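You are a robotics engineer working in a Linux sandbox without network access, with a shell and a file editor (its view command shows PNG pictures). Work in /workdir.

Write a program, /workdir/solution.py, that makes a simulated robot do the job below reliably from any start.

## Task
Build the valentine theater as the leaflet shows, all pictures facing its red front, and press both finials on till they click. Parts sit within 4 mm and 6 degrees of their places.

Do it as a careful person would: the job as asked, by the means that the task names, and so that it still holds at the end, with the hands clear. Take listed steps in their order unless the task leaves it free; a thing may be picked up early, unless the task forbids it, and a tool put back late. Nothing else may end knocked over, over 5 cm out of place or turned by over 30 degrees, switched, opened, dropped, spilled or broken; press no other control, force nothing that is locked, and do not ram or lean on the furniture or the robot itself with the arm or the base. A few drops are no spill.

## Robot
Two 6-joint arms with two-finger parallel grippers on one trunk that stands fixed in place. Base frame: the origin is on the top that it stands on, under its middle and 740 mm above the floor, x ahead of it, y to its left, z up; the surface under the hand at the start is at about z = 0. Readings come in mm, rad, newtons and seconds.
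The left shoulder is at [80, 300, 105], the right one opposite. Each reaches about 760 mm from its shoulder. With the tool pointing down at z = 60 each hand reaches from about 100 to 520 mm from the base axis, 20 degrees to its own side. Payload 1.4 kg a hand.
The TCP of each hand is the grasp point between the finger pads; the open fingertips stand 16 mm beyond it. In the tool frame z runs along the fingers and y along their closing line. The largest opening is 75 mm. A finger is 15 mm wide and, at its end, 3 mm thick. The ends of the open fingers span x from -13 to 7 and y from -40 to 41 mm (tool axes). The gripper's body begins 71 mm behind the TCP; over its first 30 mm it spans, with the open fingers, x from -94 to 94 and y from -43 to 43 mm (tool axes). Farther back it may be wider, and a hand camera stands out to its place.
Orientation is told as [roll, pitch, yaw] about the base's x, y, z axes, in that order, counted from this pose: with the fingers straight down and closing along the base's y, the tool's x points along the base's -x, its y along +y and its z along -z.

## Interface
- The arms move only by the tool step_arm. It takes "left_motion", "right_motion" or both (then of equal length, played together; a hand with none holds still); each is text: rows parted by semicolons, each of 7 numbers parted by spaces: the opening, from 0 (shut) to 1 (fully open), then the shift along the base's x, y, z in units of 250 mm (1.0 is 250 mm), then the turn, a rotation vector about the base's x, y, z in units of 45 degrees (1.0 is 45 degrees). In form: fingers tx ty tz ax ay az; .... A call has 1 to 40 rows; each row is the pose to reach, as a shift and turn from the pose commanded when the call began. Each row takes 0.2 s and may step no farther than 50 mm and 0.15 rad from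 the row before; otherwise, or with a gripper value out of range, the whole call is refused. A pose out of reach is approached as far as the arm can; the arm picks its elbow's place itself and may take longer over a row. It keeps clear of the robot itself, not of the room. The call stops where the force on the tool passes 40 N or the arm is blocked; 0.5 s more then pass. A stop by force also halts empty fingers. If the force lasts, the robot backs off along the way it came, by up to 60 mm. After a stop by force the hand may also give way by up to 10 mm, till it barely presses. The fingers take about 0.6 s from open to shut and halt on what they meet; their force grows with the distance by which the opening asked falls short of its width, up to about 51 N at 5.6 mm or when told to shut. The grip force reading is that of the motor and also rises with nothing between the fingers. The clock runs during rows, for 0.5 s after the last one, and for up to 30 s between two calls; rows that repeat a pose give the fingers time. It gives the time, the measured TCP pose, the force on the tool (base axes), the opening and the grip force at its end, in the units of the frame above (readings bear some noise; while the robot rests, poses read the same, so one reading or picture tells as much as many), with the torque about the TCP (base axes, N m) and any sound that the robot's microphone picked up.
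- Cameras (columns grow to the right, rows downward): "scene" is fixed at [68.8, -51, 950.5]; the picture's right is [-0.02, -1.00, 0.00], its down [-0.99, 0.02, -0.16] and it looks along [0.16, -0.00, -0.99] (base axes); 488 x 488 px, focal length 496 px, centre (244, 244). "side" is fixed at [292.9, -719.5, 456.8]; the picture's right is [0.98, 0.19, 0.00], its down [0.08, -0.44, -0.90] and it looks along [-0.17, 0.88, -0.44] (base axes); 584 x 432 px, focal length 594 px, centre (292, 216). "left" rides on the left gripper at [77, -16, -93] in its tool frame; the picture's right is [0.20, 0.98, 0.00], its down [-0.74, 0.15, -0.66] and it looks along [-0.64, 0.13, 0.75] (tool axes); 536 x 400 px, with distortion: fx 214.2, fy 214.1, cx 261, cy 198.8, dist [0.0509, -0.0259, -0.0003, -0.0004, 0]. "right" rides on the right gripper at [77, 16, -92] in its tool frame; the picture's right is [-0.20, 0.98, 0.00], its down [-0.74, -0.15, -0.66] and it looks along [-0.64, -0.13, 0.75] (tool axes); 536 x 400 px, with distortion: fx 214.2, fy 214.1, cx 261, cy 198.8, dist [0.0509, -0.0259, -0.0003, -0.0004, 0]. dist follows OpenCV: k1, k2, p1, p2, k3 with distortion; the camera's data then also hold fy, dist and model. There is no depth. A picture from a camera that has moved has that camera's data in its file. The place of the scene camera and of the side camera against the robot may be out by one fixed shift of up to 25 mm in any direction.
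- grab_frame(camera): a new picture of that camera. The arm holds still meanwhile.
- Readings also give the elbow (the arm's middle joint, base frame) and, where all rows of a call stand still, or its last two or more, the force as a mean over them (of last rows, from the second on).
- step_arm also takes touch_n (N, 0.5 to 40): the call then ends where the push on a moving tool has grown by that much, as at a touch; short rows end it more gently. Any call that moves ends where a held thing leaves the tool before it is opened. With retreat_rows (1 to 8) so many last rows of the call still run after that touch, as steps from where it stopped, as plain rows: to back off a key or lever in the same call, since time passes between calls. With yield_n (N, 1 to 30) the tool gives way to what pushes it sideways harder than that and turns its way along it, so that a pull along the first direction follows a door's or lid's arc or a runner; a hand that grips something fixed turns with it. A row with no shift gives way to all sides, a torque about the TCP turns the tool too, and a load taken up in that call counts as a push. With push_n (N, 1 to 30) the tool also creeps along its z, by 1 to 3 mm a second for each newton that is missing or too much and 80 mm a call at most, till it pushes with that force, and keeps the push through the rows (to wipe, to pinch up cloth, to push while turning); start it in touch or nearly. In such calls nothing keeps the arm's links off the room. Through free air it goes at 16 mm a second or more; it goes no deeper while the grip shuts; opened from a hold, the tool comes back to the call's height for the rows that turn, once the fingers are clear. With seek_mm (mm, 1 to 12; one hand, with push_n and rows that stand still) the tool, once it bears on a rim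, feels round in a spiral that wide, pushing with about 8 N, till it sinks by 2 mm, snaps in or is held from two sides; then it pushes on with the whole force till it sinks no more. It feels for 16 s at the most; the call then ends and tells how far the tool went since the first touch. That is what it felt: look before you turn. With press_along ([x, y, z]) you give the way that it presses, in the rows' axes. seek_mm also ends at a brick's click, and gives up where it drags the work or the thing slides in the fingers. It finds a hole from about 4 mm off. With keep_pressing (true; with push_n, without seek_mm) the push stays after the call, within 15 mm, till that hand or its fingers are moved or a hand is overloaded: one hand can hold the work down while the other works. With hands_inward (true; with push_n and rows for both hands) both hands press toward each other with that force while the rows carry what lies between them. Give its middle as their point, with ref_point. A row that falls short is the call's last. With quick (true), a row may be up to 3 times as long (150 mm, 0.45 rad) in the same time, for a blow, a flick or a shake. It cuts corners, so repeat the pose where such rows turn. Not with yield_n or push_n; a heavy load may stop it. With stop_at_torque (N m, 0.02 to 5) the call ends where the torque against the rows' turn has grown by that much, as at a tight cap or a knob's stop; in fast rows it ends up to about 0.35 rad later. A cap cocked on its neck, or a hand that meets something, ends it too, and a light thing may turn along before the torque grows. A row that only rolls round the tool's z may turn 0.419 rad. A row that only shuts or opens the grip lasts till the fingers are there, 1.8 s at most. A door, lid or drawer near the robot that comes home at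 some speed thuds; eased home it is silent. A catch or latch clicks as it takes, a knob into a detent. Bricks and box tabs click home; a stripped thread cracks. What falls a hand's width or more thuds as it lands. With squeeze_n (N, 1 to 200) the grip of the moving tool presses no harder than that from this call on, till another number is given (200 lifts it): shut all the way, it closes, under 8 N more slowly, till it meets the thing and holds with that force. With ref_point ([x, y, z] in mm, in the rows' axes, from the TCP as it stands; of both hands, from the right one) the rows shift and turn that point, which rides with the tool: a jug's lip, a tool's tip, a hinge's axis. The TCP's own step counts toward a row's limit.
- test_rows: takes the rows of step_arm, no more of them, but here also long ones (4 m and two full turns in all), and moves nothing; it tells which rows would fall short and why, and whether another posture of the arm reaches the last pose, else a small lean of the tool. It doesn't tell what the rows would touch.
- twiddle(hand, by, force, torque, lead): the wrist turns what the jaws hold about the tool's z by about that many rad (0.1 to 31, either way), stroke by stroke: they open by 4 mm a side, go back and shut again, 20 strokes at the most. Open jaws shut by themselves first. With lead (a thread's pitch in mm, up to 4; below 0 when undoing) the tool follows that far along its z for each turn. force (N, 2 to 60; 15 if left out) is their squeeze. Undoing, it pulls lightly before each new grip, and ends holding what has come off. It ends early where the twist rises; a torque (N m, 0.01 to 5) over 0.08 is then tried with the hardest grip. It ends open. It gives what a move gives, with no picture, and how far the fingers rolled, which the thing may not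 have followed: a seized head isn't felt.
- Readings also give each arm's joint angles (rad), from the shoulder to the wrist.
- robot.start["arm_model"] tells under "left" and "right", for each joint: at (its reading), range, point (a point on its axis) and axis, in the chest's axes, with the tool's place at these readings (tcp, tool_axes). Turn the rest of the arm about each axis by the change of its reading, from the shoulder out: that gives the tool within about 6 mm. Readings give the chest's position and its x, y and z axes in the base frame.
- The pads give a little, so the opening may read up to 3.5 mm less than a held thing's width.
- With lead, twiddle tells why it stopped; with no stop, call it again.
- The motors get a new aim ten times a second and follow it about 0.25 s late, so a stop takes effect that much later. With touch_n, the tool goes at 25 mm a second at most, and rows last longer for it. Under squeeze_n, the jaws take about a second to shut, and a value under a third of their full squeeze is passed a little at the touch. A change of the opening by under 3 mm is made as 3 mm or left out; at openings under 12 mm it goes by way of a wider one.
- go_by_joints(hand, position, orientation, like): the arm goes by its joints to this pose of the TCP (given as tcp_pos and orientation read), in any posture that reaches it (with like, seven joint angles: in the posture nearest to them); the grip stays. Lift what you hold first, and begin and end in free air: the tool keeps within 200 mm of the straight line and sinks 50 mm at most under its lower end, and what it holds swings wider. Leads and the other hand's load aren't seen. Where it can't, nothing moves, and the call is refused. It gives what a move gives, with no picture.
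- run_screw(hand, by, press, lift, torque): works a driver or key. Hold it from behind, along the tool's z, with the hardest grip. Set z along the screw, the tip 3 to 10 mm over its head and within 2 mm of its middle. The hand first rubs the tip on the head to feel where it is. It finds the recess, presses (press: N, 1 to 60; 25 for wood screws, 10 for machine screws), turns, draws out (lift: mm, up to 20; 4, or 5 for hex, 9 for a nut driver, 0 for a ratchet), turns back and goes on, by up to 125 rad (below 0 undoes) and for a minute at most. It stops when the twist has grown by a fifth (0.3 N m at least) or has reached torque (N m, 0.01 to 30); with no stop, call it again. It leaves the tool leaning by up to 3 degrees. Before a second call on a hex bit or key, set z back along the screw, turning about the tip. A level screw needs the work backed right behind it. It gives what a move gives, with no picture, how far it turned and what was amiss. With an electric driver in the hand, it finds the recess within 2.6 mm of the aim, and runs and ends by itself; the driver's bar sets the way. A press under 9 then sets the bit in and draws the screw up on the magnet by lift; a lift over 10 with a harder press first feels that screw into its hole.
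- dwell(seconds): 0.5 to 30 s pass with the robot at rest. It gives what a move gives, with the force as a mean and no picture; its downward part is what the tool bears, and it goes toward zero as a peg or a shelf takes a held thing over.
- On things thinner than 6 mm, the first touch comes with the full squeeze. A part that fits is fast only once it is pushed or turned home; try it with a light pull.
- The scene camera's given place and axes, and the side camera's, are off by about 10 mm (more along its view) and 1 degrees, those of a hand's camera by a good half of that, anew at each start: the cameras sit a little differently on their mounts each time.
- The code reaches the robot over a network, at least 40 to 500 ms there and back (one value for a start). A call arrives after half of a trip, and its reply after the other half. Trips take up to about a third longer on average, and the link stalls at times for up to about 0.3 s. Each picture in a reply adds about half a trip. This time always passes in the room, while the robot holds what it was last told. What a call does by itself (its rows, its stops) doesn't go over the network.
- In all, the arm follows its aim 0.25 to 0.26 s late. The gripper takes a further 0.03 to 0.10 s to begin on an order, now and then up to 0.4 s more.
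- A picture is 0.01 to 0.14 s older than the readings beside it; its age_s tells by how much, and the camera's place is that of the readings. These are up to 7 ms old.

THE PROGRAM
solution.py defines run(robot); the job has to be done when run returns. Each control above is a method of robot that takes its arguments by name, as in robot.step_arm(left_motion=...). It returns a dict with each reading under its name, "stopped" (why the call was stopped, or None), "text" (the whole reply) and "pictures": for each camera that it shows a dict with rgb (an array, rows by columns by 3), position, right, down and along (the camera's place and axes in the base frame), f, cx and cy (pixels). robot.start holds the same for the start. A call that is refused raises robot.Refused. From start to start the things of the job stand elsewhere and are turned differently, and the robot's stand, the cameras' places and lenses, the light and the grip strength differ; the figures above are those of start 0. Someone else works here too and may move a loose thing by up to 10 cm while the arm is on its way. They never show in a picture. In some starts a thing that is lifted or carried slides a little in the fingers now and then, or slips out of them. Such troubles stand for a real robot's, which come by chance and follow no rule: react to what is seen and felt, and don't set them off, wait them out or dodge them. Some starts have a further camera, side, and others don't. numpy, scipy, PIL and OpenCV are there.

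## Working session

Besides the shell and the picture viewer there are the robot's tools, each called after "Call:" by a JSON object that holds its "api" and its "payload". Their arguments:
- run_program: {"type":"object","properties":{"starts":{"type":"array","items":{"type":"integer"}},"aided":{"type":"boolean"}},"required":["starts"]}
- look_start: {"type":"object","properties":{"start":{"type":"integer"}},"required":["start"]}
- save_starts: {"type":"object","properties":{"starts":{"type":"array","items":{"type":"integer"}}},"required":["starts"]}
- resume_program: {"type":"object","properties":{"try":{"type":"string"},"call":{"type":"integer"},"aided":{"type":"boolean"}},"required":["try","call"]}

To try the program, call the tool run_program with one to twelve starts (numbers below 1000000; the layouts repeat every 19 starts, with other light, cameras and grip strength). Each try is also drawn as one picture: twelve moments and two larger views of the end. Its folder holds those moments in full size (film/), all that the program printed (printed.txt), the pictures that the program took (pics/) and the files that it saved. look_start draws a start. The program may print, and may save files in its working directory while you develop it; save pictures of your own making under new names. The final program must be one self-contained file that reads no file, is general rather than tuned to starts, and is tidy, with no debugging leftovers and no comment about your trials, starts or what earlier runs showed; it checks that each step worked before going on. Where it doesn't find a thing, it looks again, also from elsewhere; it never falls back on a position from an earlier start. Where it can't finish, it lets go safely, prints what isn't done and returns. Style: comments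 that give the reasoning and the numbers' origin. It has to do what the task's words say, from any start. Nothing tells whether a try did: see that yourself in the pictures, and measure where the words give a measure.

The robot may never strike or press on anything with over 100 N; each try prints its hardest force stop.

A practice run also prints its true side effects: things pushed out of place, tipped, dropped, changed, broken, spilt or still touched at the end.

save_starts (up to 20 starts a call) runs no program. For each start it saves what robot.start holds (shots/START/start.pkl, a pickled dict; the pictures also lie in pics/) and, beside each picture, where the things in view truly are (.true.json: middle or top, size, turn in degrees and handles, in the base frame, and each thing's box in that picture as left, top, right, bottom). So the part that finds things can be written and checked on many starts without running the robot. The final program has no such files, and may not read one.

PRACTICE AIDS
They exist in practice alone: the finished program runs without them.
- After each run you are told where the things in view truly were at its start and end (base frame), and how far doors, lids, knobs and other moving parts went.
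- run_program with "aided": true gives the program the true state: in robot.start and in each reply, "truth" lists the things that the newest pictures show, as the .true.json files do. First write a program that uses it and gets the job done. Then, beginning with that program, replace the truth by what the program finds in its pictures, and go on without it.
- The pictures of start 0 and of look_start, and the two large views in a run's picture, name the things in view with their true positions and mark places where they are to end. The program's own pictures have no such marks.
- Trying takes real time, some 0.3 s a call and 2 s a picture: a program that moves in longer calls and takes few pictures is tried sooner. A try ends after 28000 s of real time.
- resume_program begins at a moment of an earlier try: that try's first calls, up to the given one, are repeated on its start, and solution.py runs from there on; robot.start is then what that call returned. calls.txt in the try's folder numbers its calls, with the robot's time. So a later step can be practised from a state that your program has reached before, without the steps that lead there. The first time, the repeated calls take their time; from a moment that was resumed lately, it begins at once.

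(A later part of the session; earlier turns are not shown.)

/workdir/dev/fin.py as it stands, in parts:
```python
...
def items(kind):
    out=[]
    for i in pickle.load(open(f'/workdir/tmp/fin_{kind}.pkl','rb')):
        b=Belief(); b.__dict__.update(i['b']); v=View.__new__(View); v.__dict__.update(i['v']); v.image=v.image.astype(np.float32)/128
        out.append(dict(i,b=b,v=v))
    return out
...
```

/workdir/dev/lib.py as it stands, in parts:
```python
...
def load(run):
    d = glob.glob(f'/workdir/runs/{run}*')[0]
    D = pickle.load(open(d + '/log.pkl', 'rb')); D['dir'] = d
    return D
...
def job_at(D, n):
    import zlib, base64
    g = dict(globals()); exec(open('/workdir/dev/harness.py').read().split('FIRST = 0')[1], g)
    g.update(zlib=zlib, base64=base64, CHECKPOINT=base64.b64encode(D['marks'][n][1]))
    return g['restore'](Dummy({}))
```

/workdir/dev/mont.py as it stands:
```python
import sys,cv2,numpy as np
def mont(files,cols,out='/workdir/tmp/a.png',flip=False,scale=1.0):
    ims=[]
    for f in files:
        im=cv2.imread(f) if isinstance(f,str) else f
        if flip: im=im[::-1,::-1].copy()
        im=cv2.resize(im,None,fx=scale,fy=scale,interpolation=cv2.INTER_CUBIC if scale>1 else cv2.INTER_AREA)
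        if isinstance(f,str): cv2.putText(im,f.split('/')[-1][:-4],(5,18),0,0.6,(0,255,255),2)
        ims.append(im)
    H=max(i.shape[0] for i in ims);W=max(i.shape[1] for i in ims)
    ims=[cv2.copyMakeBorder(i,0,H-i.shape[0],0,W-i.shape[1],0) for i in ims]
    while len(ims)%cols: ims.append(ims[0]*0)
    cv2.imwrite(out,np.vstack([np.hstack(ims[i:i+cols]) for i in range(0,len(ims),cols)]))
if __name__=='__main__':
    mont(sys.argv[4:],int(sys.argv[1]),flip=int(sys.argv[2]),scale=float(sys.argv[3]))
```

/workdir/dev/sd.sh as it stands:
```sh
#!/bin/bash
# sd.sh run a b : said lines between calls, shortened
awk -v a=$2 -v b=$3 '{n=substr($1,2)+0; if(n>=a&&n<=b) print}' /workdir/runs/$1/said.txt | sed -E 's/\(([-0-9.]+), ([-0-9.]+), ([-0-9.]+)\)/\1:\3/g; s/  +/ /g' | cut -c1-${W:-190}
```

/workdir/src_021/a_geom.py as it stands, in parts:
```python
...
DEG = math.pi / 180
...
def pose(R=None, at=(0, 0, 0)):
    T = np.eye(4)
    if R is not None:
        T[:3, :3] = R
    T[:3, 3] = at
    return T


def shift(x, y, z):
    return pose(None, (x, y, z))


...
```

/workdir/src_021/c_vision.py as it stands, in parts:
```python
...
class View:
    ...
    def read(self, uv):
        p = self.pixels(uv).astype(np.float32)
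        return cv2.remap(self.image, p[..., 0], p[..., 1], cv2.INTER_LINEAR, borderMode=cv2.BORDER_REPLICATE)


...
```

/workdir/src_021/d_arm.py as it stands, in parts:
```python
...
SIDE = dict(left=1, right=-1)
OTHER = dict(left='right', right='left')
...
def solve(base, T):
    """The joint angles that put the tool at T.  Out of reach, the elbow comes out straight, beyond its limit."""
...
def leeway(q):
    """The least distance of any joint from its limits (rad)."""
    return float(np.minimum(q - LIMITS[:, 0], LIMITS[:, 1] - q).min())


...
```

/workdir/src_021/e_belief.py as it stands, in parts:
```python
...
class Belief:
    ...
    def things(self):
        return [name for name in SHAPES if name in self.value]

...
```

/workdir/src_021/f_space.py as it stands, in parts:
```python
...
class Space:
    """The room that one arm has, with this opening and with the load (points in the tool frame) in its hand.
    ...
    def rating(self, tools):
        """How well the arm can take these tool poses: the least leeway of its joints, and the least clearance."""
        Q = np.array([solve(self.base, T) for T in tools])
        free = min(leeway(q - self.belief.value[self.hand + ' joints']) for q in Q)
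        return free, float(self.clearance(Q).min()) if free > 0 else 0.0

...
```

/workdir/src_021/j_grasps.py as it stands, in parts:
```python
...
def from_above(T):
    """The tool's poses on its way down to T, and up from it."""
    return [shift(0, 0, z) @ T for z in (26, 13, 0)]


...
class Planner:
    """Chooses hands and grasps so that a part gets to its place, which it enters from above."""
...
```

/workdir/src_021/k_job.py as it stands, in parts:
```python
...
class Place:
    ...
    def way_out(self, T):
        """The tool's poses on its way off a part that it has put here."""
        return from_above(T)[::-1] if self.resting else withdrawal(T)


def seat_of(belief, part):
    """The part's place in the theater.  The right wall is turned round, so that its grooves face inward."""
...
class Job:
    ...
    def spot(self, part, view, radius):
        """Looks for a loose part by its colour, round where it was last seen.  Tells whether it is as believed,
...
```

```bash
cd /workdir && export OMP_NUM_THREADS=1; cat dev/lib.py | head -80; W=200 bash dev/sd.sh 021_start102 590 700 | grep -v "press\|feel" | head -50
```

```text
import sys,pickle,time,json,glob,copy,os
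sys.path.insert(0,'/workdir/dev')
for _f in sorted(glob.glob('/workdir/src/[a-z]_*.py')): exec(compile(open(_f).read(),_f,'exec'))
from mont import mont
np.set_printoptions(precision=2, suppress=True, linewidth=170)
def overlay(belief, view, names=None, s=2, crop=None):
    view.T = belief.pose(view.name)
    E = Edges(view, belief.bodies(view.name), names or belief.things(), spacing=5.0)
    im = cv2.resize(np.clip(view.image[:, :, ::-1] * 128, 0, 255).astype(np.uint8), None, fx=s, fy=s, interpolation=cv2.INTER_CUBIC)
    if len(E.uv):
        E.match(3); d, m = E.pick(np.zeros(len(E.uv)), 1.5)
        for i, p in enumerate((view.pixels(E.uv) + 0.5) * s - 0.5):
            good = m[i] > 0.15 and abs(d[i]) < 1
            cv2.circle(im, tuple(int(v * 16) for v in p), 14, (0, 255, 0) if good else (0, 0, 255), -1, cv2.LINE_AA, 4)
    if crop is not None:
        c = (view.pixels(view.project(np.array(crop[0], float))[0]) * s).astype(int); r = int(crop[1] * s)
        im = cv2.getRectSubPix(im, (2 * r, 2 * r), (float(c[0]), float(c[1])))
    return im[::-1, ::-1].copy() if view.name.split()[0] in SIDE else im
def truth_board(k):
    t = {x['name']: x for x in json.load(open(glob.glob(f'/workdir/shots/{k}/pics/*scene.true.json')[0]))['things']}['theater board']
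    return pose(rz(t['yaw'] + 90), t['centre'][:2] + [0])
class Dummy:
    def __init__(s, start): s.start = start
def load(run):
    d = glob.glob(f'/workdir/runs/{run}*')[0]
    D = pickle.load(open(d + '/log.pkl', 'rb')); D['dir'] = d
    return D
def picture(D, n):
    """view for call number n (1-based)"""
    name, kw, r = D['log'][n - 1]; c = kw['camera']; p = dict(r['pictures'][c]); p['rgb'] = cv2.imdecode(p['rgb'], 1)
    return View(c + ' camera', p)
def state(D, s, after=True):
    b = Belief(); b.__dict__.update(copy.deepcopy(s['before'])); b.cov = b.cov.astype(float)
    if after: b.value = dict(s['after'])
    views = []
    for c in s['cams']:
        n = max(i + 1 for i in range(s['n']) if D['log'][i][0] == 'grab_frame' and D['log'][i][1]['camera'] + ' camera' == c)
        views.append(picture(D, n))
    for v in views: v.T = b.pose(v.name)
    return b, views
def job_at(D, n):
    import zlib, base64
    g = dict(globals()); exec(open('/workdir/dev/harness.py').read().split('FIRST = 0')[1], g)
    g.update(zlib=zlib, base64=base64, CHECKPOINT=base64.b64encode(D['marks'][n][1]))
    return g['restore'](Dummy({}))
[591] approach finial_b [ 0.79 38. ] [-0.01 0. -0. 0. -0.01 0.07]
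[597] approach finial_b [ 0.82 37. ] [-0.05 0.02 -0. 0. 0. 0.02]
[600] width 19.8 51.0 [0.3, 0.2, 0.4] [ 0.14 -0.57 0.35 0.18 -0.08 -0.05]
[602] lifted 10 [ 0.71 29. ] [-0.39 -0.19 -0.38 0.46 0.33 -0.48] 19.4
[602] bring 2 2
[603] watch 40 (np.float64(0.51), array([-149.49, -123.71, 142.33]))
[606] check [ 0.65 53. ] moved [ 0.02 -0.01 0.02 -0.18 -0.35 -0.04] since taken [-0.37 -0.2 -0.37]
[606] mark finial_b over
[613] check [ 0.67 51. ] moved [-0.03 -0.01 0.04 0.01 -0.06 -0.06] since taken [-0.4 -0.21 -0.33]
[613] hover [-0. -0. 0.] off [-0.08 -0.07 -0.45 0.08 0.07 -0.07]
[634] heard heard snap
[635] eased [ 1.56 -1.3 1.31 -0.19 0.15 -0.69] [-1.3 1. -0.6]
[637] mark left
[639] left finial_b [ 0.63 62. ] [ 0.05 -0.29 0.75 0.1 -0.01 0.04]
[639] cpu 223
[642] mark cat
[642] trouble no hand can bring the cat to its place
[643] mark cat
[643] trouble no hand can bring the cat to its place
[644] mark cat
[644] trouble no hand can bring the cat to its place
[645] mark cat
[645] trouble no hand can bring the cat to its place
[646] mark cat
[646] trouble no hand can bring the cat to its place
[647] mark cat
[647] trouble no hand can bring the cat to its place
[648] mark cat
[648] trouble no hand can bring the cat to its place
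[649] mark cat
[649] trouble no hand can bring the cat to its place
[650] mark cat
[650] trouble no hand can bring the cat to its place
[651] mark cat
[651] trouble no hand can bring the cat to its place
[652] mark cat
[652] trouble no hand can bring the cat to its place
[653] mark cat
[653] trouble no hand can bring the cat to its place
[653] cpu 231
[654] mark heart
[654] PLAN heart right hd90 t45 at0:43 0 False None 3.38
[656] approach heart [ 0.43 41. ] [ 0.06 0.25 0.01 0.03 -0.28 0.15]
[659] approach heart [ 0.33 41. ] [-0.07 0.12 0.02 -0.03 -0.1 0.07]
[663] width 2.5 51.0 [0.0, -0.2, -0.5] [-0.71 -0.44 0.14 0.03 -0.12 0.07]
[665] lifted 22 [ 0.55 30. ] [-0.41 -0.07 -0.39 -0.46 -0.03 -0.15] 2.5
[665] bring 2 0
[666] watch 40 (np.float64(0.4), array([-108.34, 83.09, 290.54]))
[669] check [ 0.5 79. ] moved [ 0.03 0.09 0.29 -0.1 0.52 0.52] since taken [-0.38 0.02 -0.1 ]
[669] mark heart over
```

```bash
cd /workdir && W=200 bash dev/sd.sh 021_start107 505 560 | head -50; echo; W=230 bash dev/sd.sh 021_start103 505 1010 | grep -v "press" | head -150
```

```text
[507] feel True [13.7:0.3, 10.6:-0.5, 7.5:-0.8, 5.2:-1.5, 3.9:-1.0, 2.2:0.3, 0.9:0.4, 0.5:-1.1, 0.3:3.1] max 3.1 [ 0.29 0.92 0.25 0.25 -0.06 0.07]
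[510] mark left
[512] left roof [ 0.67 274. ] [ 0.36 0.49 0.59 0.04 0.11 -0. ]
[512] cpu 171
[515] mark finial_a
[515] PLAN finial_a right hd60 t35 at0:24.4 0 False None 3.4
[517] approach finial_a [ 0.45 41. ] [-0.08 0.05 -0. -0.01 0. -0.09]
[521] approach finial_a [ 0.45 38. ] [-0.11 0.05 -0. -0.01 -0. 0.15]
[523] width 19.5 56.5 [-0.4, -0.4, 0.0] [-0.6 -0.72 0.03 0.2 0.02 0.07]
[525] lifted 14 [ 0.31 32. ] [-0.26 0.14 0.34 -0.23 -0.14 0.19] 19.5
[525] bring 2 0
[526] STOP stopped stopped in row 17 (right hand): the held thing left the tool; the commanded pose is now the measured one
[526] heard heard thud
[526] trouble a part slipped out of the right hand
[526] mark dropped
[530] recover [0. 0.] [-163.04 -86.76 5.23] [0. 0. 0. 0. 0. 0.]
[532] spot finial_a scene camera 1.37 [-49.64 -92.54 13.94] 180 lying
[532] mark finial_a
[532] PLAN sweep
[532] trouble no hand can get at the finial_a
[533] mark finial_a
[533] PLAN sweep
[533] trouble no hand can get at the finial_a
[534] mark finial_a
[534] PLAN sweep
[534] trouble no hand can get at the finial_a
[535] mark finial_a
[535] PLAN sweep
[535] trouble no hand can get at the finial_a
[536] mark finial_a
[536] PLAN sweep
[536] trouble no hand can get at the finial_a
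[537] mark finial_a
[537] PLAN sweep
[537] trouble no hand can get at the finial_a
[538] mark finial_a
[538] PLAN sweep
[538] trouble no hand can get at the finial_a
[539] mark finial_a
[539] PLAN sweep
[539] trouble no hand can get at the finial_a
[540] mark finial_a
[540] PLAN sweep
[540] trouble no hand can get at the finial_a
[541] mark finial_a
[541] PLAN sweep
[541] trouble no hand can get at the finial_a
[542] mark finial_a
[542] PLAN sweep
[542] trouble no hand can get at the finial_a

[506] mark finial_a
[506] PLAN finial_a left hd3 t115 at0:24.4 0 True (array([-18.47, 204.9 ]), -95) (np.float64(2.38), 722)
[509] approach finial_a [ 0.54 36. ] [ 0. 0.02 0. -0.01 0.01 -0.08]
[514] approach finial_a [ 0.55 35. ] [-0.04 0.03 0.01 -0.01 0.01 -0.15]
[518] width 18.5 53.0 [-0.7, 1.2, -1.0] [-0.07 -0.8 0.05 0.16 -0.13 -0.04]
[520] lifted 14 [ 0.57 30. ] [ 2.81 -4.42 -0.97 -0.52 0.16 -13.14] 18.5
[520] bring 1.4 0
[521] watch 40 (np.float64(1.76), array([-180.92, 21.19, 54.24]))
[525] check [ 0.56 53. ] moved [ 0.37 -0.27 -0.9 -0.89 1.12 -0.63] since taken [ 3.18 -4.7 -1.87]
[525] mark finial_a over
[533] check [ 0.5 53. ] moved [-0.01 0.04 0. -0.23 -0.06 0.26] since taken [ 3.17 -4.65 -1.87]
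[533] hover [-0. -0. -0.] off [ 0.38 0.11 0.43 0.13 -0.04 0. ]
[539] feel True [6.6:1.4, 3.8:1.0, 2.1:-0.1, 0.9:-0.3, 0.4:-0.5, -0.6:4.9] max 4.9 [-1.18 0.17 -0.56 0.08 0.03 -0.03]
[542] mark left
[544] left finial_a [ 0.36 61. ] [-1.84 1.16 0.02 -0.02 -0. -0.64]
[548] mark finial_a
[548] PLAN finial_a left hd0 t85 at0:24.4 0 False None 2.62
[550] approach finial_a [ 0.35 38. ] [-0.48 0.22 -0.02 0.01 0. 1.07]
[552] approach finial_a [ 0.24 39. ] [ 0.03 -0.04 -0.02 0.01 0. 0.24]
[554] width 19.5 52.8 [0.1, 0.3, -0.7] [-0.16 0.74 0.63 0.04 0.08 0.13]
[556] lifted 14 [ 0.33 32. ] [-1. 0.26 0.15 -0.39 0.66 -0.14] 19.5
[556] bring 2 0
[558] watch 40 (np.float64(0.61), array([ -7.61, -104.71, 249.62]))
[561] check [ 0.39 57. ] moved [ 0.07 -0.03 0.67 0.03 -2.19 0.02] since taken [-0.93 0.23 0.82]
[561] mark finial_a over
[569] check [ 0.36 46. ] moved [ 0.01 -0.17 -0.11 -0.02 -0.27 -0.3 ] since taken [-0.91 0.06 0.71]
[569] hover [ 0. -0. 0.] off [ 0.25 -1.77 -1.28 0.02 -0.17 0.19]
[576] feel True [13.8:0.1, 13.9:0.8, 13.7:2.1, 13.7:2.6] max 2.6 [ 0.72 -0.36 13.74 -0.61 -0.43 0.18]
[580] check [ 0.4 45. ] moved [ 0.07 -0.16 0.07 0.06 -0.13 -0.35] since taken [-0.84 -0.1 0.78]
[580] hover [ 0. -0. 0.] off [ 1.16 -1.43 -0.15 -0.43 -0.15 0.06]
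[588] feel True [14.1:1.2, 13.0:0.2, 13.4:1.4, 13.2:2.7, 13.1:3.7] max 3.7 [ 1.16 -0.9 13.08 -0.82 -0.55 0.3 ]
[593] check [ 0.35 51. ] moved [-0.01 -0.14 0.06 0.05 -0.11 -0.31] since taken [-0.85 -0.25 0.84]
[593] hover [ 0.8 -0.6 0. ] off [ 0.95 -0.25 -0.43 -0.59 -0.28 0.29]
[601] feel True [13.9:-0.7, 13.6:0.1, 13.4:2.6, 13.2:3.1, 13.2:3.0] max 3.1 [ 0.15 -0.81 13.23 -0.98 -0.32 0.47]
[605] check [ 0.4 44. ] moved [-0.14 -0.12 0.16 0.07 -0.17 -0.23] since taken [-0.98 -0.36 0.99]
[605] hover [-0.8 0.6 0. ] off [ 0.02 -0.79 -0.94 -0.58 -0.02 0.07]
[612] feel True [14.0:0.7, 13.7:2.0, 13.7:1.5, 13.6:1.7] max 2.0 [ 0.56 -0.5 13.6 -0.87 -0.53 0.17]
[616] check [ 0.39 46. ] moved [ 0.01 -0.12 0.04 0.13 -0.04 -0.23] since taken [-0.97 -0.48 1.03]
[616] hover [0.8 0.6 0.5] off [-0.34 -1.43 0.32 -0.36 -0.08 -0.05]
[624] feel True [14.2:0.0, 13.7:1.1, 13.6:1.5, 13.5:1.3, 13.4:2.2] max 2.2 [ 1.53 -0.17 13.42 -0.97 -0.83 0.45]
[628] check [ 0.41 44. ] moved [-0.12 -0.04 -0.07 0.12 -0.11 -0.13] since taken [-1.1 -0.53 0.96]
[628] hover [-0.8 -0.6 -0.5] off [ 1.47 0.3 -0.49 -0.43 -0.46 0.25]
[636] feel True [13.8:1.3, 13.8:-0.3, 13.6:2.0, 13.4:2.3, 13.1:1.8] max 2.3 [ 0.38 0.07 13.08 -0.98 -0.82 0.41]
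[641] check [ 0.36 53. ] moved [-0.09 -0.13 -0.07 0.08 0.09 -0.26] since taken [-1.18 -0.66 0.9 ]
[641] hover [ 1.6 -1.3 0. ] off [-1.21 -1.68 -0.21 -0.34 0.23 -0.32]
[648] feel True [13.9:0.2, 13.9:2.3, 13.9:1.7, 13.8:2.3] max 2.3 [ 1.24 -0.45 13.83 -0.65 -0.57 0.26]
[652] check [ 0.39 44. ] moved [-0.03 -0.05 0.03 0.11 -0.1 -0.15] since taken [-1.21 -0.71 0.93]
[652] hover [-1.6 1.3 0. ] off [ 1.24 -0.84 0.04 -0.23 -0.09 0.09]
[660] feel True [13.4:0.1, 13.2:1.6, 13.4:2.2, 13.3:2.9, 12.9:3.6] max 3.6 [ 1.31 -0.38 12.87 -1.3 -0.69 0.48]
[664] check [ 0.39 44. ] moved [-0.02 -0.05 -0.08 0.03 -0.13 -0.15] since taken [-1.23 -0.76 0.85]
[664] hover [1.6 1.3 0. ] off [ 0.62 -1.28 -1.07 -0.73 -0.03 -0.06]
[672] feel True [13.4:1.0, 13.0:0.5, 12.8:1.6, 12.8:2.2, 12.9:3.3] max 3.3 [ 0.38 0.26 12.86 -0.81 -0.84 0.34]
[676] check [ 0.39 44. ] moved [-0.05 -0.05 0.17 0.07 -0.14 -0.13] since taken [-1.28 -0.81 1.03]
[676] hover [-1.6 -1.3 0. ] off [ 0.46 1.89 -1.72 -0.18 -0.28 -0.19]
[683] feel True [14.1:1.0, 14.1:0.9, 14.0:2.4, 13.9:1.4] max 2.4 [ 2.23 -1. 13.89 -0.85 -0.49 0.15]
[684] trouble the finial_a doesn't go into its place
[686] lifted 6 [ 0.21 31. ] [ 0.09 -0.07 -0.09 0.01 0.02 -0.12] 19.1
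[686] bring 2 0
[687] watch 40 (np.float64(0.38), array([-20.03, -66.3 , 260.8 ]))
[690] check [ 0.35 56. ] moved [ 0.36 -0.12 0.31 -0.25 -0.22 -0.31] since taken [-0.83 -1.01 1.24]
[690] mark finial_a over
[698] check [ 0.26 45. ] moved [-0.04 -0.04 0.02 -0.1 -0.23 -0.11] since taken [-0.87 -1.04 1.26]
[698] hover [-0. -0. 0.] off [-0.13 0.02 -0.42 -0.1 -0. 0.15]
[705] feel True [15.0:-0.5, 14.1:1.3, 13.9:1.6, 13.7:1.8] max 1.8 [ 0.38 0.9 13.69 -0.58 -0.59 0.41]
[709] check [ 0.27 45. ] moved [-0.1 -0.02 0.09 -0.16 -0.22 -0.07] since taken [-0.97 -1.06 1.35]
[709] hover [-0. -0. 0.] off [ 0.06 -0.72 -0.69 -0.13 -0.37 -0.04]
[717] feel True [13.5:1.2, 13.7:2.7, 13.7:0.9, 13.3:4.1, 13.4:2.2] max 4.1 [ 1.11 -0.5 13.44 -1.13 -0.7 0.54]
[722] check [ 0.26 52. ] moved [-0.15 -0.03 0.12 -0.11 -0.27 -0.14] since taken [-1.12 -1.09 1.47]
[722] hover [-0.8 -0.6 0. ] off [-0.36 -0.81 0.02 -0.03 -0.19 0.02]
[729] feel True [14.5:1.8, 14.3:1.4, 14.2:1.8, 13.8:2.8] max 2.8 [ 0.9 -0.23 13.78 -1.3 -0.81 0.37]
[734] check [ 0.27 47. ] moved [-0.11 -0. -0.07 -0.08 -0.15 -0.09] since taken [-1.23 -1.09 1.4 ]
[734] hover [0.8 0.6 0. ] off [-0.61 -1.13 0.91 -0.28 -0.39 0.33]
[741] feel True [14.3:-0.1, 14.1:0.2, 14.2:1.1, 13.9:2.1] max 2.1 [ 1.77 -1.4 13.89 -0.94 -0.67 0.34]
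[745] check [ 0.28 44. ] moved [-0.03 0.01 0.08 -0.03 -0.2 -0.1 ] since taken [-1.26 -1.08 1.48]
[745] hover [-0.8 0.6 0.5] off [ 2.46 0.72 0.03 -0.34 -0.33 -0.06]
[752] feel True [14.2:-0.5, 14.1:0.5, 14.0:0.8, 14.1:2.2] max 2.2 [ 1.2 -1.13 14.09 -1.06 -0.81 0.76]
[756] check [ 0.31 44. ] moved [ 0.03 -0.03 0.17 -0.03 -0.24 -0.1 ] since taken [-1.23 -1.11 1.65]
[756] hover [ 0.8 -0.6 -0.5] off [ 0.27 -0.67 -0.78 -0.46 -0.39 0.25]
[763] feel True [14.5:1.1, 14.4:0.2, 13.9:1.4, 13.7:2.0] max 2.0 [ 0.56 -0.41 13.74 -0.76 -0.43 0.3 ]
[768] check [ 0.26 52. ] moved [-0.04 -0.01 0.25 -0.04 -0.17 -0.08] since taken [-1.27 -1.12 1.9 ]
[768] hover [-1.6 -1.3 0. ] off [-0.72 0.08 -0.12 -0.11 -0.3 -0.29]
[775] feel True [14.4:1.5, 14.2:2.2, 14.3:3.1, 14.2:4.2] max 4.2 [ 1.13 -0.07 14.21 -0.92 -0.8 0.63]
[779] check [ 0.3 46. ] moved [ 0.07 -0.01 0.04 -0.05 -0.13 -0.03] since taken [-1.2 -1.13 1.95]
[779] hover [1.6 1.3 0. ] off [-0.55 -2.07 0.59 -0.51 -0.38 0.22]
[787] feel True [13.8:-0.3, 13.5:1.7, 13.3:2.8, 13.4:3.9, 13.1:3.4] max 3.9 [ 1.19 -0.06 13.09 -0.68 -0.83 0.25]
[791] check [ 0.25 44. ] moved [-0.04 0.01 0.11 -0.03 -0.14 -0. ] since taken [-1.24 -1.12 2.05]
[791] hover [-1.6 1.3 0. ] off [ 1.46 2.52 -0.16 0.39 -0.09 0.25]
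[799] feel True [14.1:-1.3, 13.7:2.3, 13.6:3.1, 13.5:2.4, 13.5:3.4] max 3.4 [ 0.97 -1.08 13.51 -1.21 -0.45 0.26]
[803] check [ 0.29 44. ] moved [-0.07 0.01 -0.03 -0.02 -0.12 -0.02] since taken [-1.31 -1.12 2.03]
[803] hover [ 1.6 -1.3 0. ] off [-0.23 0.74 -0.57 -0.3 -0.05 -0.05]
[810] feel True [14.3:0.8, 14.0:1.9, 14.0:2.7, 13.9:2.1] max 2.7 [ 0.36 -1.65 13.89 -0.31 -0.3 0.39]
[811] trouble the finial_a doesn't go into its place
[813] lifted 6 [ 0.21 30. ] [ 0.03 -0.01 0.01 -0.01 0.01 -0.05] 18.5
[813] bring 2 0
[814] watch 40 (np.float64(0.43), array([-31.38, -57.48, 223.06]))
[817] check [ 0.38 49. ] moved [-0.01 -0.06 -0.05 -0.04 0.15 -0.07] since taken [-1.29 -1.19 1.99]
[817] mark finial_a over
[825] check [ 0.36 49. ] moved [ 0.18 -0.02 -0.01 0.08 -0.25 -0.05] since taken [-1.12 -1.2 1.98]
[825] hover [ 0. -0. -0.] off [-0.11 -1.52 0.61 0.06 0.15 -0.18]
[832] feel True [14.1:1.4, 13.9:2.2, 13.9:2.6, 13.6:3.4] max 3.4 [ 1.26 0.6 13.57 -0.49 -0.62 0.64]
[836] check [ 0.37 41. ] moved [ 0.06 -0.05 0.14 0.07 -0.22 -0.07] since taken [-1.06 -1.25 2.12]
[836] hover [ 0. -0. -0.] off [ 1.07 0.14 -1.24 -0.15 -0.39 0.16]
[844] feel True [13.7:1.2, 13.9:0.5, 13.7:1.6, 13.4:2.6, 13.2:0.9] max 2.6 [ 0.47 0.23 13.21 -0.59 -0.86 0.35]
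[849] check [ 0.32 49. ] moved [ 0.04 -0.03 -0.03 0.06 -0.08 -0.06] since taken [-1.02 -1.28 2.08]
[849] hover [ 0.8 -0.6 -0. ] off [-0.7 -0.13 -0.2 0.09 -0.28 -0.14]
[857] feel True [13.5:0.7, 13.3:1.9, 13.4:1.7, 13.2:2.4, 13.1:3.4] max 3.4 [ 0.65 -0.57 13.1 -0.91 -0.67 0.89]
[861] check [ 0.35 46. ] moved [ 0.04 -0.03 -0.13 0.05 -0.14 -0.08] since taken [-0.98 -1.31 1.96]
[861] hover [-0.8 0.6 -0. ] off [-0.29 -1.78 0.23 0.13 -0.01 0.02]
[869] feel True [13.7:0.4, 13.5:0.3, 13.3:1.6, 13.2:2.0, 13.1:3.9] max 3.9 [ 1.05 -0.64 13.13 -1.31 -0.69 0.49]
[873] check [ 0.36 44. ] moved [-0.1 -0.01 -0.01 0.07 -0.24 -0.04] since taken [-1.08 -1.32 1.95]
[873] hover [ 0.8 0.6 -0.5] off [ 0.06 -1.37 0.32 -0.69 -0.45 -0. ]
[881] feel True [14.0:0.4, 13.9:0.3, 13.7:1.0, 13.3:0.1, 13.2:3.3] max 3.3 [ 0.77 0.06 13.18 -0.43 -0.85 0.23]
[885] check [ 0.34 46. ] moved [ 0.03 -0.03 0.11 0.07 -0.33 -0.07] since taken [-1.05 -1.34 2.06]
[885] hover [-0.8 -0.6 0.5] off [ 1.19 0.04 1.13 0.07 -0.76 -0.3 ]
[892] feel True [14.2:1.0, 14.1:0.5, 14.0:1.9, 13.6:2.7] max 2.7 [ 1.04 0.17 13.62 -0.74 -0.78 0.46]
[897] check [ 0.31 46. ] moved [-0.09 -0.04 -0.14 0.06 -0.11 -0.08] since taken [-1.15 -1.38 1.91]
[897] hover [ 1.6 -1.3 -0. ] off [-1.74 -2.39 -1.43 -0.52 -0.25 -0.07]
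[904] feel True [14.2:0.4, 14.1:0.9, 13.8:3.0, 13.9:1.9] max 3.0 [ 1. -0.43 13.87 -0.73 -0.71 0.29]
[908] check [ 0.36 40. ] moved [-0.02 -0.04 0.06 0.1 -0.2 -0.08] since taken [-1.17 -1.43 1.97]
[908] hover [-1.6 1.3 -0. ] off [ 1.22 0.48 -0.68 -0.42 -0.4 -0.2 ]
[916] feel True [14.0:-0.2, 13.5:0.5, 13.3:2.1, 13.2:2.6, 13.2:2.7] max 2.7 [ 1.4 0.11 13.22 -0.66 -0.77 0.71]
[920] check [ 0.38 48. ] moved [ 0.1 -0.06 -0.07 0.05 0.03 -0.06] since taken [-1.07 -1.48 1.9 ]
[923] check [ 0.34 45. ] moved [-0.07 -0.07 0.1 0.07 -0.08 -0.1 ] since taken [-1.14 -1.56 2. ]
[923] hover [ 1.6 1.3 -0. ] off [-0.33 -0.68 -0.64 -0.04 0.13 0. ]
[931] feel True [13.8:0.4, 13.4:1.5, 13.3:1.9, 13.4:4.1, 13.2:3.0] max 4.1 [ 1.7 -0.86 13.2 -1.02 -0.82 0.59]
[935] check [ 0.34 39. ] moved [-0.12 -0.04 0.1 0.1 -0.15 -0.05] since taken [-1.26 -1.59 2.1 ]
[935] hover [-1.6 -1.3 -0. ] off [ 1.56 0.03 -0.64 -0.27 -0.68 -0.11]
[942] feel True [14.1:1.6, 14.0:2.2, 13.8:1.7, 13.6:2.1] max 2.2 [ 0.38 0.37 13.63 -0.22 -0.73 0.82]
[943] trouble the finial_a doesn't go into its place
[945] lifted 6 [ 0.2 30. ] [ 0.13 -0.03 -0.09 -0.03 0.07 -0.04] 18.8
[945] bring -0.0 0
[945] trouble as the finial_a is held, its place is out of reach
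[947] lifted 2 [ 0.19 30. ] [-0.13 -0.01 -0.11 0.01 -0.03 -0.02] 18.8
[947] bring -0.0 0
[947] trouble as the finial_a is held, its place is out of reach
[948] STOP stopped stopped in row 12 (left hand): the force on the tool changed by as much as was asked; the commanded pose now lies on the row's line, as far along as the tool got
[949] trouble the finial_a could not be put back
[953] mark finial_a
[953] PLAN finial_a left hd-90 t35 at0:24.4 0 False None 3.4
[955] approach finial_a [ 0.34 33. ] [-0.07 -0.39 0.12 0.25 1.36 -0.63]
[958] approach finial_a [ 0.35 32. ] [-0.06 -0.42 -0.32 0. 0.11 0.51]
[961] width 19.1 52.7 [0.1, -0.6, 0.1] [-0.82 -0.07 -0.37 -0.19 -0.06 -0.11]
[963] lifted 22 [ 0.43 28. ] [-0.35 -0.32 1.25 0.56 -0.36 -0.35] 19.1
[963] bring 2 1
[964] watch 40 (np.float64(0.41), array([-97.52, -61.83, 300.52]))
[967] check [ 0.46 53. ] moved [-0.22 0.12 0.16 -0.05 0.5 -0.15] since taken [-0.58 -0.2 1.41]
[967] mark finial_a over
[975] check [ 0.34 52. ] moved [ 0.07 0.02 0.09 0.07 0.33 -0.28] since taken [-0.51 -0.18 1.5 ]
[975] hover [ 0. -0. -0.] off [-0.33 -0.53 -0.68 0.2 0.28 0.2 ]
[984] feel False [13.6:0.0, 11.9:0.9, 10.3:1.3, 9.8:0.1, 8.3:1.2, 7.1:0.4] max 1.3 [-0.67 0.4 7.12 -0.07 -0.2 -0.06]
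```

```bash
cd /workdir && export OMP_NUM_THREADS=1; cat > dev/t61.py <<'E'
exec(open('/workdir/dev/lib.py').read())
def desc(g):
    z=g.T[:3,2]; return 'hd%d t%d z%d'%(round(math.atan2(-g.T[0,1],g.T[1,1])/DEG),round(math.acos(-z[2])/DEG),g.spot[2])
D=load(sys.argv[1]); n=[n for n,(l,_) in D['marks'].items() if l=='cat'][0]
job=job_at(D,n); b=job.belief
for k in b.things(): print(k, b.pose(k)[:3,3], Rotation.from_matrix(b.pose(k)[:3,:3]).as_rotvec()/DEG)
print(b.value['left base'][:3,3], b.value['right base'][:3,3])
P=Planner(b,'cat',seat_of(b,'cat')); now=b.pose('cat')
for g in P.grasps:
    row=[]
    for h in SIDE:
        T=P.seats[0]@g.T; sp=Space(b,h,g.opening,without=('cat',OTHER[h]))
        row.append((h[0],'seat %.2f %.1f'%sp.rating(P.place.way_out(T)), 'top %.2f'%leeway(solve(sp.base,shift(0,0,P.place.rise)@T)-b.value[h+' joints']),'now %.2f %.1f'%sp.rating(from_above(now@g.T))))
    print(desc(g),row)
E
python3 dev/t61.py 021_start102; grep -h "PLAN cat" runs/0{17,19,20,21}_*/said.txt | cut -c1-130
```

```text
board [-0.  0.  0.] [0. 0. 0.]
stage [ 0.06 -0.37  0.01] [ 0.01  0.08 -0.05]
wall_a [ 10.29 -64.05  12.25] [ -0.14  -0.16 179.96]
wall_b [10.23 63.79 12.1 ] [ 0.08 -0.03 -0.08]
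roof [  9.87  -0.5  135.13] [-0.02 -0.04 -0.2 ]
finial_a [ 10.77  66.5  139.72] [ -0.12   0.   -75.05]
finial_b [ 10.31 -67.2  139.81] [ 0.09 -0.04 29.99]
cat [ -99.99 -187.5     6.1 ] [-0.    0.36 -0.38]
heart [ -99.92 -261.87    6.17] [ 0.14  0.07 -0.12]
blue [54.33  0.07 25.87] [-0.07  0.1   0.08]
yellow [32.1  -0.77 26.03] [0.05 0.   0.11]
green [10.23 -0.27 26.08] [ 0.03 -0.08  0.17]
pink [-11.72  -0.12  26.3 ] [0.02 0.06 0.17]
curtain [-33.92   0.14  26.19] [-0.18  0.02  0.05]
room [0. 0. 0.] [0. 0. 0.]
leaflet [168.   0.   0.] [  0.  -54.2   0. ]
[-301.45  259.49  103.86] [-288.08 -343.34  104.97]
hd0 t35 z49 [('l', 'seat 0.58 -4.8', 'top 0.65', 'now 0.26 -30.2'), ('r', 'seat 0.57 0.0', 'top 0.63', 'now 0.49 23.4')]
hd0 t35 z68 [('l', 'seat 0.51 -9.2', 'top 0.58', 'now 0.18 -30.2'), ('r', 'seat 0.49 0.0', 'top 0.56', 'now 0.55 25.6')]
hd0 t40 z49 [('l', 'seat 0.65 -12.3', 'top 0.72', 'now 0.33 -39.8'), ('r', 'seat 0.62 0.0', 'top 0.70', 'now 0.43 23.4')]
hd0 t40 z68 [('l', 'seat 0.58 -16.2', 'top 0.65', 'now 0.25 -40.4'), ('r', 'seat 0.55 -0.3', 'top 0.62', 'now 0.49 25.6')]
hd0 t45 z49 [('l', 'seat 0.72 -16.5', 'top 0.79', 'now 0.39 -48.0'), ('r', 'seat 0.68 -3.4', 'top 0.76', 'now 0.38 23.3')]
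hd0 t45 z68 [('l', 'seat 0.64 -19.5', 'top 0.72', 'now 0.32 -48.0'), ('r', 'seat 0.61 -4.5', 'top 0.69', 'now 0.44 25.5')]
hd0 t50 z49 [('l', 'seat 0.75 -17.6', 'top 0.77', 'now 0.45 -48.0'), ('r', 'seat 0.73 -7.3', 'top 0.74', 'now 0.32 23.4')]
hd0 t50 z68 [('l', 'seat 0.71 -19.2', 'top 0.77', 'now 0.38 -48.0'), ('r', 'seat 0.67 -13.1', 'top 0.74', 'now 0.39 25.5')]
hd0 t55 z49 [('l', 'seat 0.66 -18.5', 'top 0.68', 'now 0.51 -48.0'), ('r', 'seat 0.64 -15.8', 'top 0.66', 'now 0.27 23.4')]
hd0 t55 z68 [('l', 'seat 0.66 -24.2', 'top 0.68', 'now 0.44 -48.0'), ('r', 'seat 0.64 -21.6', 'top 0.66', 'now 0.33 25.4')]
hd0 t60 z49 [('l', 'seat 0.57 -25.6', 'top 0.59', 'now 0.53 -48.0'), ('r', 'seat 0.55 -22.9', 'top 0.57', 'now 0.22 17.7')]
hd0 t60 z68 [('l', 'seat 0.57 -31.3', 'top 0.59', 'now 0.51 -48.0'), ('r', 'seat 0.55 -28.7', 'top 0.57', 'now 0.28 25.2')]
hd0 t65 z49 [('l', 'seat 0.48 -31.2', 'top 0.50', 'now 0.44 -48.0'), ('r', 'seat 0.45 -28.7', 'top 0.48', 'now 0.17 5.6')]
hd0 t65 z68 [('l', 'seat 0.48 -37.0', 'top 0.51', 'now 0.44 -48.0'), ('r', 'seat 0.45 -34.4', 'top 0.48', 'now 0.23 24.1')]
hd0 t70 z49 [('l', 'seat 0.39 -35.4', 'top 0.42', 'now 0.35 -48.0'), ('r', 'seat 0.36 -33.0', 'top 0.39', 'now 0.12 -6.4')]
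hd0 t70 z68 [('l', 'seat 0.39 -41.2', 'top 0.42', 'now 0.35 -48.0'), ('r', 'seat 0.36 -38.8', 'top 0.39', 'now 0.18 12.1')]
hd0 t75 z49 [('l', 'seat 0.30 -38.0', 'top 0.34', 'now 0.26 -48.0'), ('r', 'seat 0.27 -35.8', 'top 0.30', 'now 0.07 -18.1')]
hd0 t75 z68 [('l', 'seat 0.30 -43.8', 'top 0.34', 'now 0.26 -48.0'), ('r', 'seat 0.27 -41.6', 'top 0.30', 'now 0.12 0.4')]
hd180 t35 z49 [('l', 'seat -0.50 0.0', 'top -0.40', 'now -0.59 0.0'), ('r', 'seat -0.47 0.0', 'top -0.45', 'now -0.72 0.0')]
hd180 t35 z68 [('l', 'seat -0.59 0.0', 'top -0.48', 'now -0.62 0.0'), ('r', 'seat -0.57 0.0', 'top -0.45', 'now -0.72 0.0')]
hd180 t40 z49 [('l', 'seat -0.63 0.0', 'top -0.51', 'now -0.65 0.0'), ('r', 'seat -0.61 0.0', 'top -0.51', 'now -0.76 0.0')]
hd180 t40 z68 [('l', 'seat -0.75 0.0', 'top -0.59', 'now -0.68 0.0'), ('r', 'seat -0.76 0.0', 'top -0.57', 'now -0.76 0.0')]
hd180 t45 z49 [('l', 'seat -0.80 0.0', 'top -0.63', 'now -0.71 0.0'), ('r', 'seat -0.84 0.0', 'top -0.60', 'now -0.81 0.0')]
hd180 t45 z68 [('l', 'seat -0.96 0.0', 'top -0.73', 'now -0.74 0.0'), ('r', 'seat -0.90 0.0', 'top -0.71', 'now -0.81 0.0')]
hd180 t50 z49 [('l', 'seat -0.98 0.0', 'top -0.77', 'now -0.78 0.0'), ('r', 'seat -0.92 0.0', 'top -0.76', 'now -0.86 0.0')]
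hd180 t50 z68 [('l', 'seat -1.01 0.0', 'top -0.90', 'now -0.80 0.0'), ('r', 'seat -0.96 0.0', 'top -0.94', 'now -0.86 0.0')]
hd180 t55 z49 [('l', 'seat -1.04 0.0', 'top -0.97', 'now -0.85 0.0'), ('r', 'seat -0.98 0.0', 'top -0.97', 'now -0.90 0.0')]
hd180 t55 z68 [('l', 'seat -1.07 0.0', 'top -1.06', 'now -0.88 0.0'), ('r', 'seat -1.02 0.0', 'top -1.00', 'now -0.90 0.0')]
hd180 t60 z49 [('l', 'seat -1.10 0.0', 'top -1.09', 'now -0.93 0.0'), ('r', 'seat -1.05 0.0', 'top -1.03', 'now -0.94 0.0')]
hd180 t60 z68 [('l', 'seat -1.13 0.0', 'top -1.12', 'now -0.96 0.0'), ('r', 'seat -1.08 0.0', 'top -1.07', 'now -0.95 0.0')]
hd180 t65 z49 [('l', 'seat -1.16 0.0', 'top -1.15', 'now -1.01 0.0'), ('r', 'seat -1.11 0.0', 'top -1.10', 'now -0.99 0.0')]
hd180 t65 z68 [('l', 'seat -1.19 0.0', 'top -1.19', 'now -1.04 0.0'), ('r', 'seat -1.14 0.0', 'top -1.13', 'now -0.99 0.0')]
hd180 t70 z49 [('l', 'seat -1.22 0.0', 'top -1.22', 'now -1.10 0.0'), ('r', 'seat -1.18 0.0', 'top -1.17', 'now -1.03 0.0')]
hd180 t70 z68 [('l', 'seat -1.26 0.0', 'top -1.25', 'now -1.13 0.0'), ('r', 'seat -1.21 0.0', 'top -1.20', 'now -1.03 0.0')]
hd180 t75 z49 [('l', 'seat -1.29 0.0', 'top -1.28', 'now -1.19 0.0'), ('r', 'seat -1.24 0.0', 'top -1.24', 'now -1.07 0.0')]
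hd180 t75 z68 [('l', 'seat -1.32 0.0', 'top -1.32', 'now -1.22 0.0'), ('r', 'seat -1.28 0.0', 'top -1.27', 'now -1.07 0.0')]
hd90 t10 z64 [('l', 'seat -0.28 0.0', 'top -0.28', 'now -0.60 0.0'), ('r', 'seat -0.26 0.0', 'top -0.15', 'now 0.18 4.1')]
hd90 t0 z64 [('l', 'seat -0.33 0.0', 'top -0.33', 'now -0.62 0.0'), ('r', 'seat 0.01 0.0', 'top 0.08', 'now 0.28 17.1')]
hd90 t10 z64 [('l', 'seat -0.40 0.0', 'top -0.40', 'now -0.65 0.0'), ('r', 'seat 0.23 0.0', 'top 0.29', 'now 0.38 33.4')]
hd90 t20 z64 [('l', 'seat -0.48 0.0', 'top -0.47', 'now -0.69 0.0'), ('r', 'seat 0.44 -1.3', 'top 0.50', 'now 0.46 42.0')]
hd90 t30 z64 [('l', 'seat -0.56 0.0', 'top -0.54', 'now -0.73 0.0'), ('r', 'seat 0.64 -5.8', 'top 0.70', 'now 0.54 39.3')]
hd90 t40 z64 [('l', 'seat -0.93 0.0', 'top -0.71', 'now -0.86 0.0'), ('r', 'seat 0.84 -12.5', 'top 0.91', 'now 0.55 30.2')]
hd90 t50 z64 [('l', 'seat -1.03 0.0', 'top -1.02', 'now -0.98 0.0'), ('r', 'seat 0.72 -10.4', 'top 0.80', 'now 0.47 19.4')]
hd90 t60 z64 [('l', 'seat -1.14 0.0', 'top -1.14', 'now -1.10 0.0'), ('r', 'seat 0.56 -10.7', 'top 0.63', 'now 0.40 15.8')]
hd-90 t10 z64 [('l', 'seat -0.22 0.0', 'top -0.13', 'now -0.41 0.0'), ('r', 'seat -0.25 0.0', 'top -0.25', 'now 0.16 27.8')]
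hd-90 t0 z64 [('l', 'seat 0.01 0.0', 'top 0.08', 'now -0.29 0.0'), ('r', 'seat -0.30 0.0', 'top -0.30', 'now 0.05 32.0')]
hd-90 t10 z64 [('l', 'seat 0.21 0.0', 'top 0.27', 'now -0.22 0.0'), ('r', 'seat -0.36 0.0', 'top -0.35', 'now -0.07 0.0')]
hd-90 t20 z64 [('l', 'seat 0.39 -1.3', 'top 0.45', 'now 0.26 1.5'), ('r', 'seat -0.43 0.0', 'top -0.42', 'now -0.18 0.0')]
hd-90 t30 z64 [('l', 'seat 0.57 -5.7', 'top 0.64', 'now 0.60 -3.9'), ('r', 'seat -0.61 0.0', 'top -0.49', 'now -0.30 0.0')]
hd-90 t40 z64 [('l', 'seat 0.76 -12.5', 'top 0.83', 'now 0.90 2.2'), ('r', 'seat -0.90 0.0', 'top -0.88', 'now -0.41 0.0')]
hd-90 t50 z64 [('l', 'seat 0.70 -15.3', 'top 0.78', 'now 1.07 10.8'), ('r', 'seat -1.00 0.0', 'top -0.99', 'now -0.53 0.0')]
hd-90 t60 z64 [('l', 'seat 0.55 -15.0', 'top 0.62', 'now 0.87 16.2'), ('r', 'seat -1.11 0.0', 'top -1.11', 'now -0.64 0.0')]
[642] PLAN cat left hd0 t45 at(0, 0, 68) 0 False None 3.38
[790] PLAN cat left hd0 t45 at(0, 0, 68) 0 False None 3.32
[920] PLAN cat right hd0 t45 at(0, 0, 68) 0 False None 3.34
[606] PLAN cat right hd0 t35 at(0, 0, 68) 0 False (array([ -25., -150.]), 0) (3.35, 1)
[655] PLAN cat right hd0 t45 at(0, 0, 68) 0 False None 3.37
[632] PLAN cat right hd0 t35 at(0, 0, 68) 0 False (array([ -25., -150.]), 0) (3.34, 1)
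[674] PLAN cat left hd0 t45 at(0, 0, 68) 0 False None 3.35
[643] PLAN cat right hd0 t45 at(0, 0, 68) 0 False None 3.39
[608] PLAN cat left hd0 t50 at(0, 0, 49.5) 0 False None 2.87
[609] PLAN cat right hd0 t45 at(0, 0, 68) 0 False None 3.33
[731] PLAN cat left hd0 t45 at(0, 0, 68) 0 False None 3.32
[622] PLAN cat left hd0 t40 at(0, 0, 68) 0 False None 2.94
[666] PLAN cat right hd90 t20 at(0, 0, 64) 0 False (array([ -25., -150.]), 0) (3.11, 1)
[710] PLAN cat right hd0 t40 at(0, 0, 68) 0 False None 2.93
[727] PLAN cat left hd0 t45 at(0, 0, 68) 0 False None 3.33
[603] PLAN cat right hd0 t45 at(0, 0, 68) 0 False None 3.34
[684] PLAN cat left hd0 t45 at(0, 0, 68) 0 False None 3.37
[656] PLAN cat right hd90 t20 at(0, 0, 64) 0 False (array([ -25., -150.]), 0) (3.35, 1)
[700] PLAN cat right hd0 t45 at(0, 0, 68) 0 False None 3.34
[625] PLAN cat left hd0 t45 at(0, 0, 68) 0 False None 3.34
[610] PLAN cat right hd0 t45 at(0, 0, 68) 0 False None 3.38
[668] PLAN cat left hd0 t45 at(0, 0, 68) 0 False None 3.33
[628] PLAN cat left hd0 t45 at(0, 0, 68) 0 False None 3.33
[625] PLAN cat right hd0 t40 at(0, 0, 68) 0 False None 2.7
[597] PLAN cat left hd0 t45 at(0, 0, 68) 0 False None 3.34
[867] PLAN cat right hd0 t45 at(0, 0, 68) 0 False None 3.33
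[603] PLAN cat right hd0 t35 at(0, 0, 68) 0 False (array([ -25., -150.]), 0) (3.33, 1)
[646] PLAN cat left hd0 t45 at(0, 0, 68) 0 False None 3.36
[603] PLAN cat left hd0 t45 at(0, 0, 68) 0 False None 3.34
[609] PLAN cat right hd0 t45 at(0, 0, 68) 0 False None 3.32
[591] PLAN cat right hd0 t35 at(0, 0, 68) 0 False (array([ -25., -150.]), 0) (3.39, 1)
[632] PLAN cat left hd0 t45 at(0, 0, 68) 0 False None 3.33
[661] PLAN cat right hd90 t20 at(0, 0, 64) 0 False (array([ -25., -150.]), 0) (3.38, 1)
[707] PLAN cat left hd0 t45 at(0, 0, 68) 0 False None 3.35
[645] PLAN cat left hd0 t45 at(0, 0, 68) 0 False None 3.35
[616] PLAN cat left hd0 t45 at(0, 0, 68) 0 False None 3.35
[634] PLAN cat right hd0 t45 at(0, 0, 68) 0 False None 3.27
[628] PLAN cat left hd0 t45 at(0, 0, 68) 0 False None 3.34
[649] PLAN cat right hd90 t20 at(0, 0, 64) 0 False (array([ -25., -150.]), 0) (3.11, 1)
[706] PLAN cat right hd0 t40 at(0, 0, 68) 0 False None 3.01
[638] PLAN cat right hd0 t45 at(0, 0, 68) 0 False None 3.34
[622] PLAN cat left hd0 t45 at(0, 0, 68) 0 False None 3.35
[604] PLAN cat left hd0 t45 at(0, 0, 68) 0 False None 3.34
[642] PLAN cat right hd90 t20 at(0, 0, 64) 0 False (array([ -25., -150.]), 0) (np.float64(3.14), 1)
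[685] PLAN cat right hd0 t40 at(0, 0, 68) 0 False None 3.03
[1055] PLAN cat right hd90 t20 at(0, 0, 64) 0 False (array([ -25., -150.]), 0) (3.31, 1)
[1102] PLAN cat right hd0 t45 at(0, 0, 68) 0 False None 3.33
[657] PLAN cat left hd0 t45 at(0, 0, 68) 0 False None 3.27
[603] PLAN cat left hd0 t45 at(0, 0, 68) 0 False None 3.31
[610] PLAN cat left hd0 t45 at(0, 0, 68) 0 False None 3.34
[592] PLAN cat left hd0 t45 at(0, 0, 68) 0 False None 3.34
[608] PLAN cat right hd0 t40 at(0, 0, 68) 0 False None 2.62
[678] PLAN cat right hd0 t45 at(0, 0, 68) 0 False None 3.38
[613] PLAN cat left hd0 t45 at(0, 0, 68) 0 False None 3.28
[600] PLAN cat right hd0 t35 at(0, 0, 68) 0 False (array([ -25., -150.]), 0) (3.4, 1)
[642] PLAN cat left hd0 t45 at(0, 0, 68) 0 False None 3.36
```

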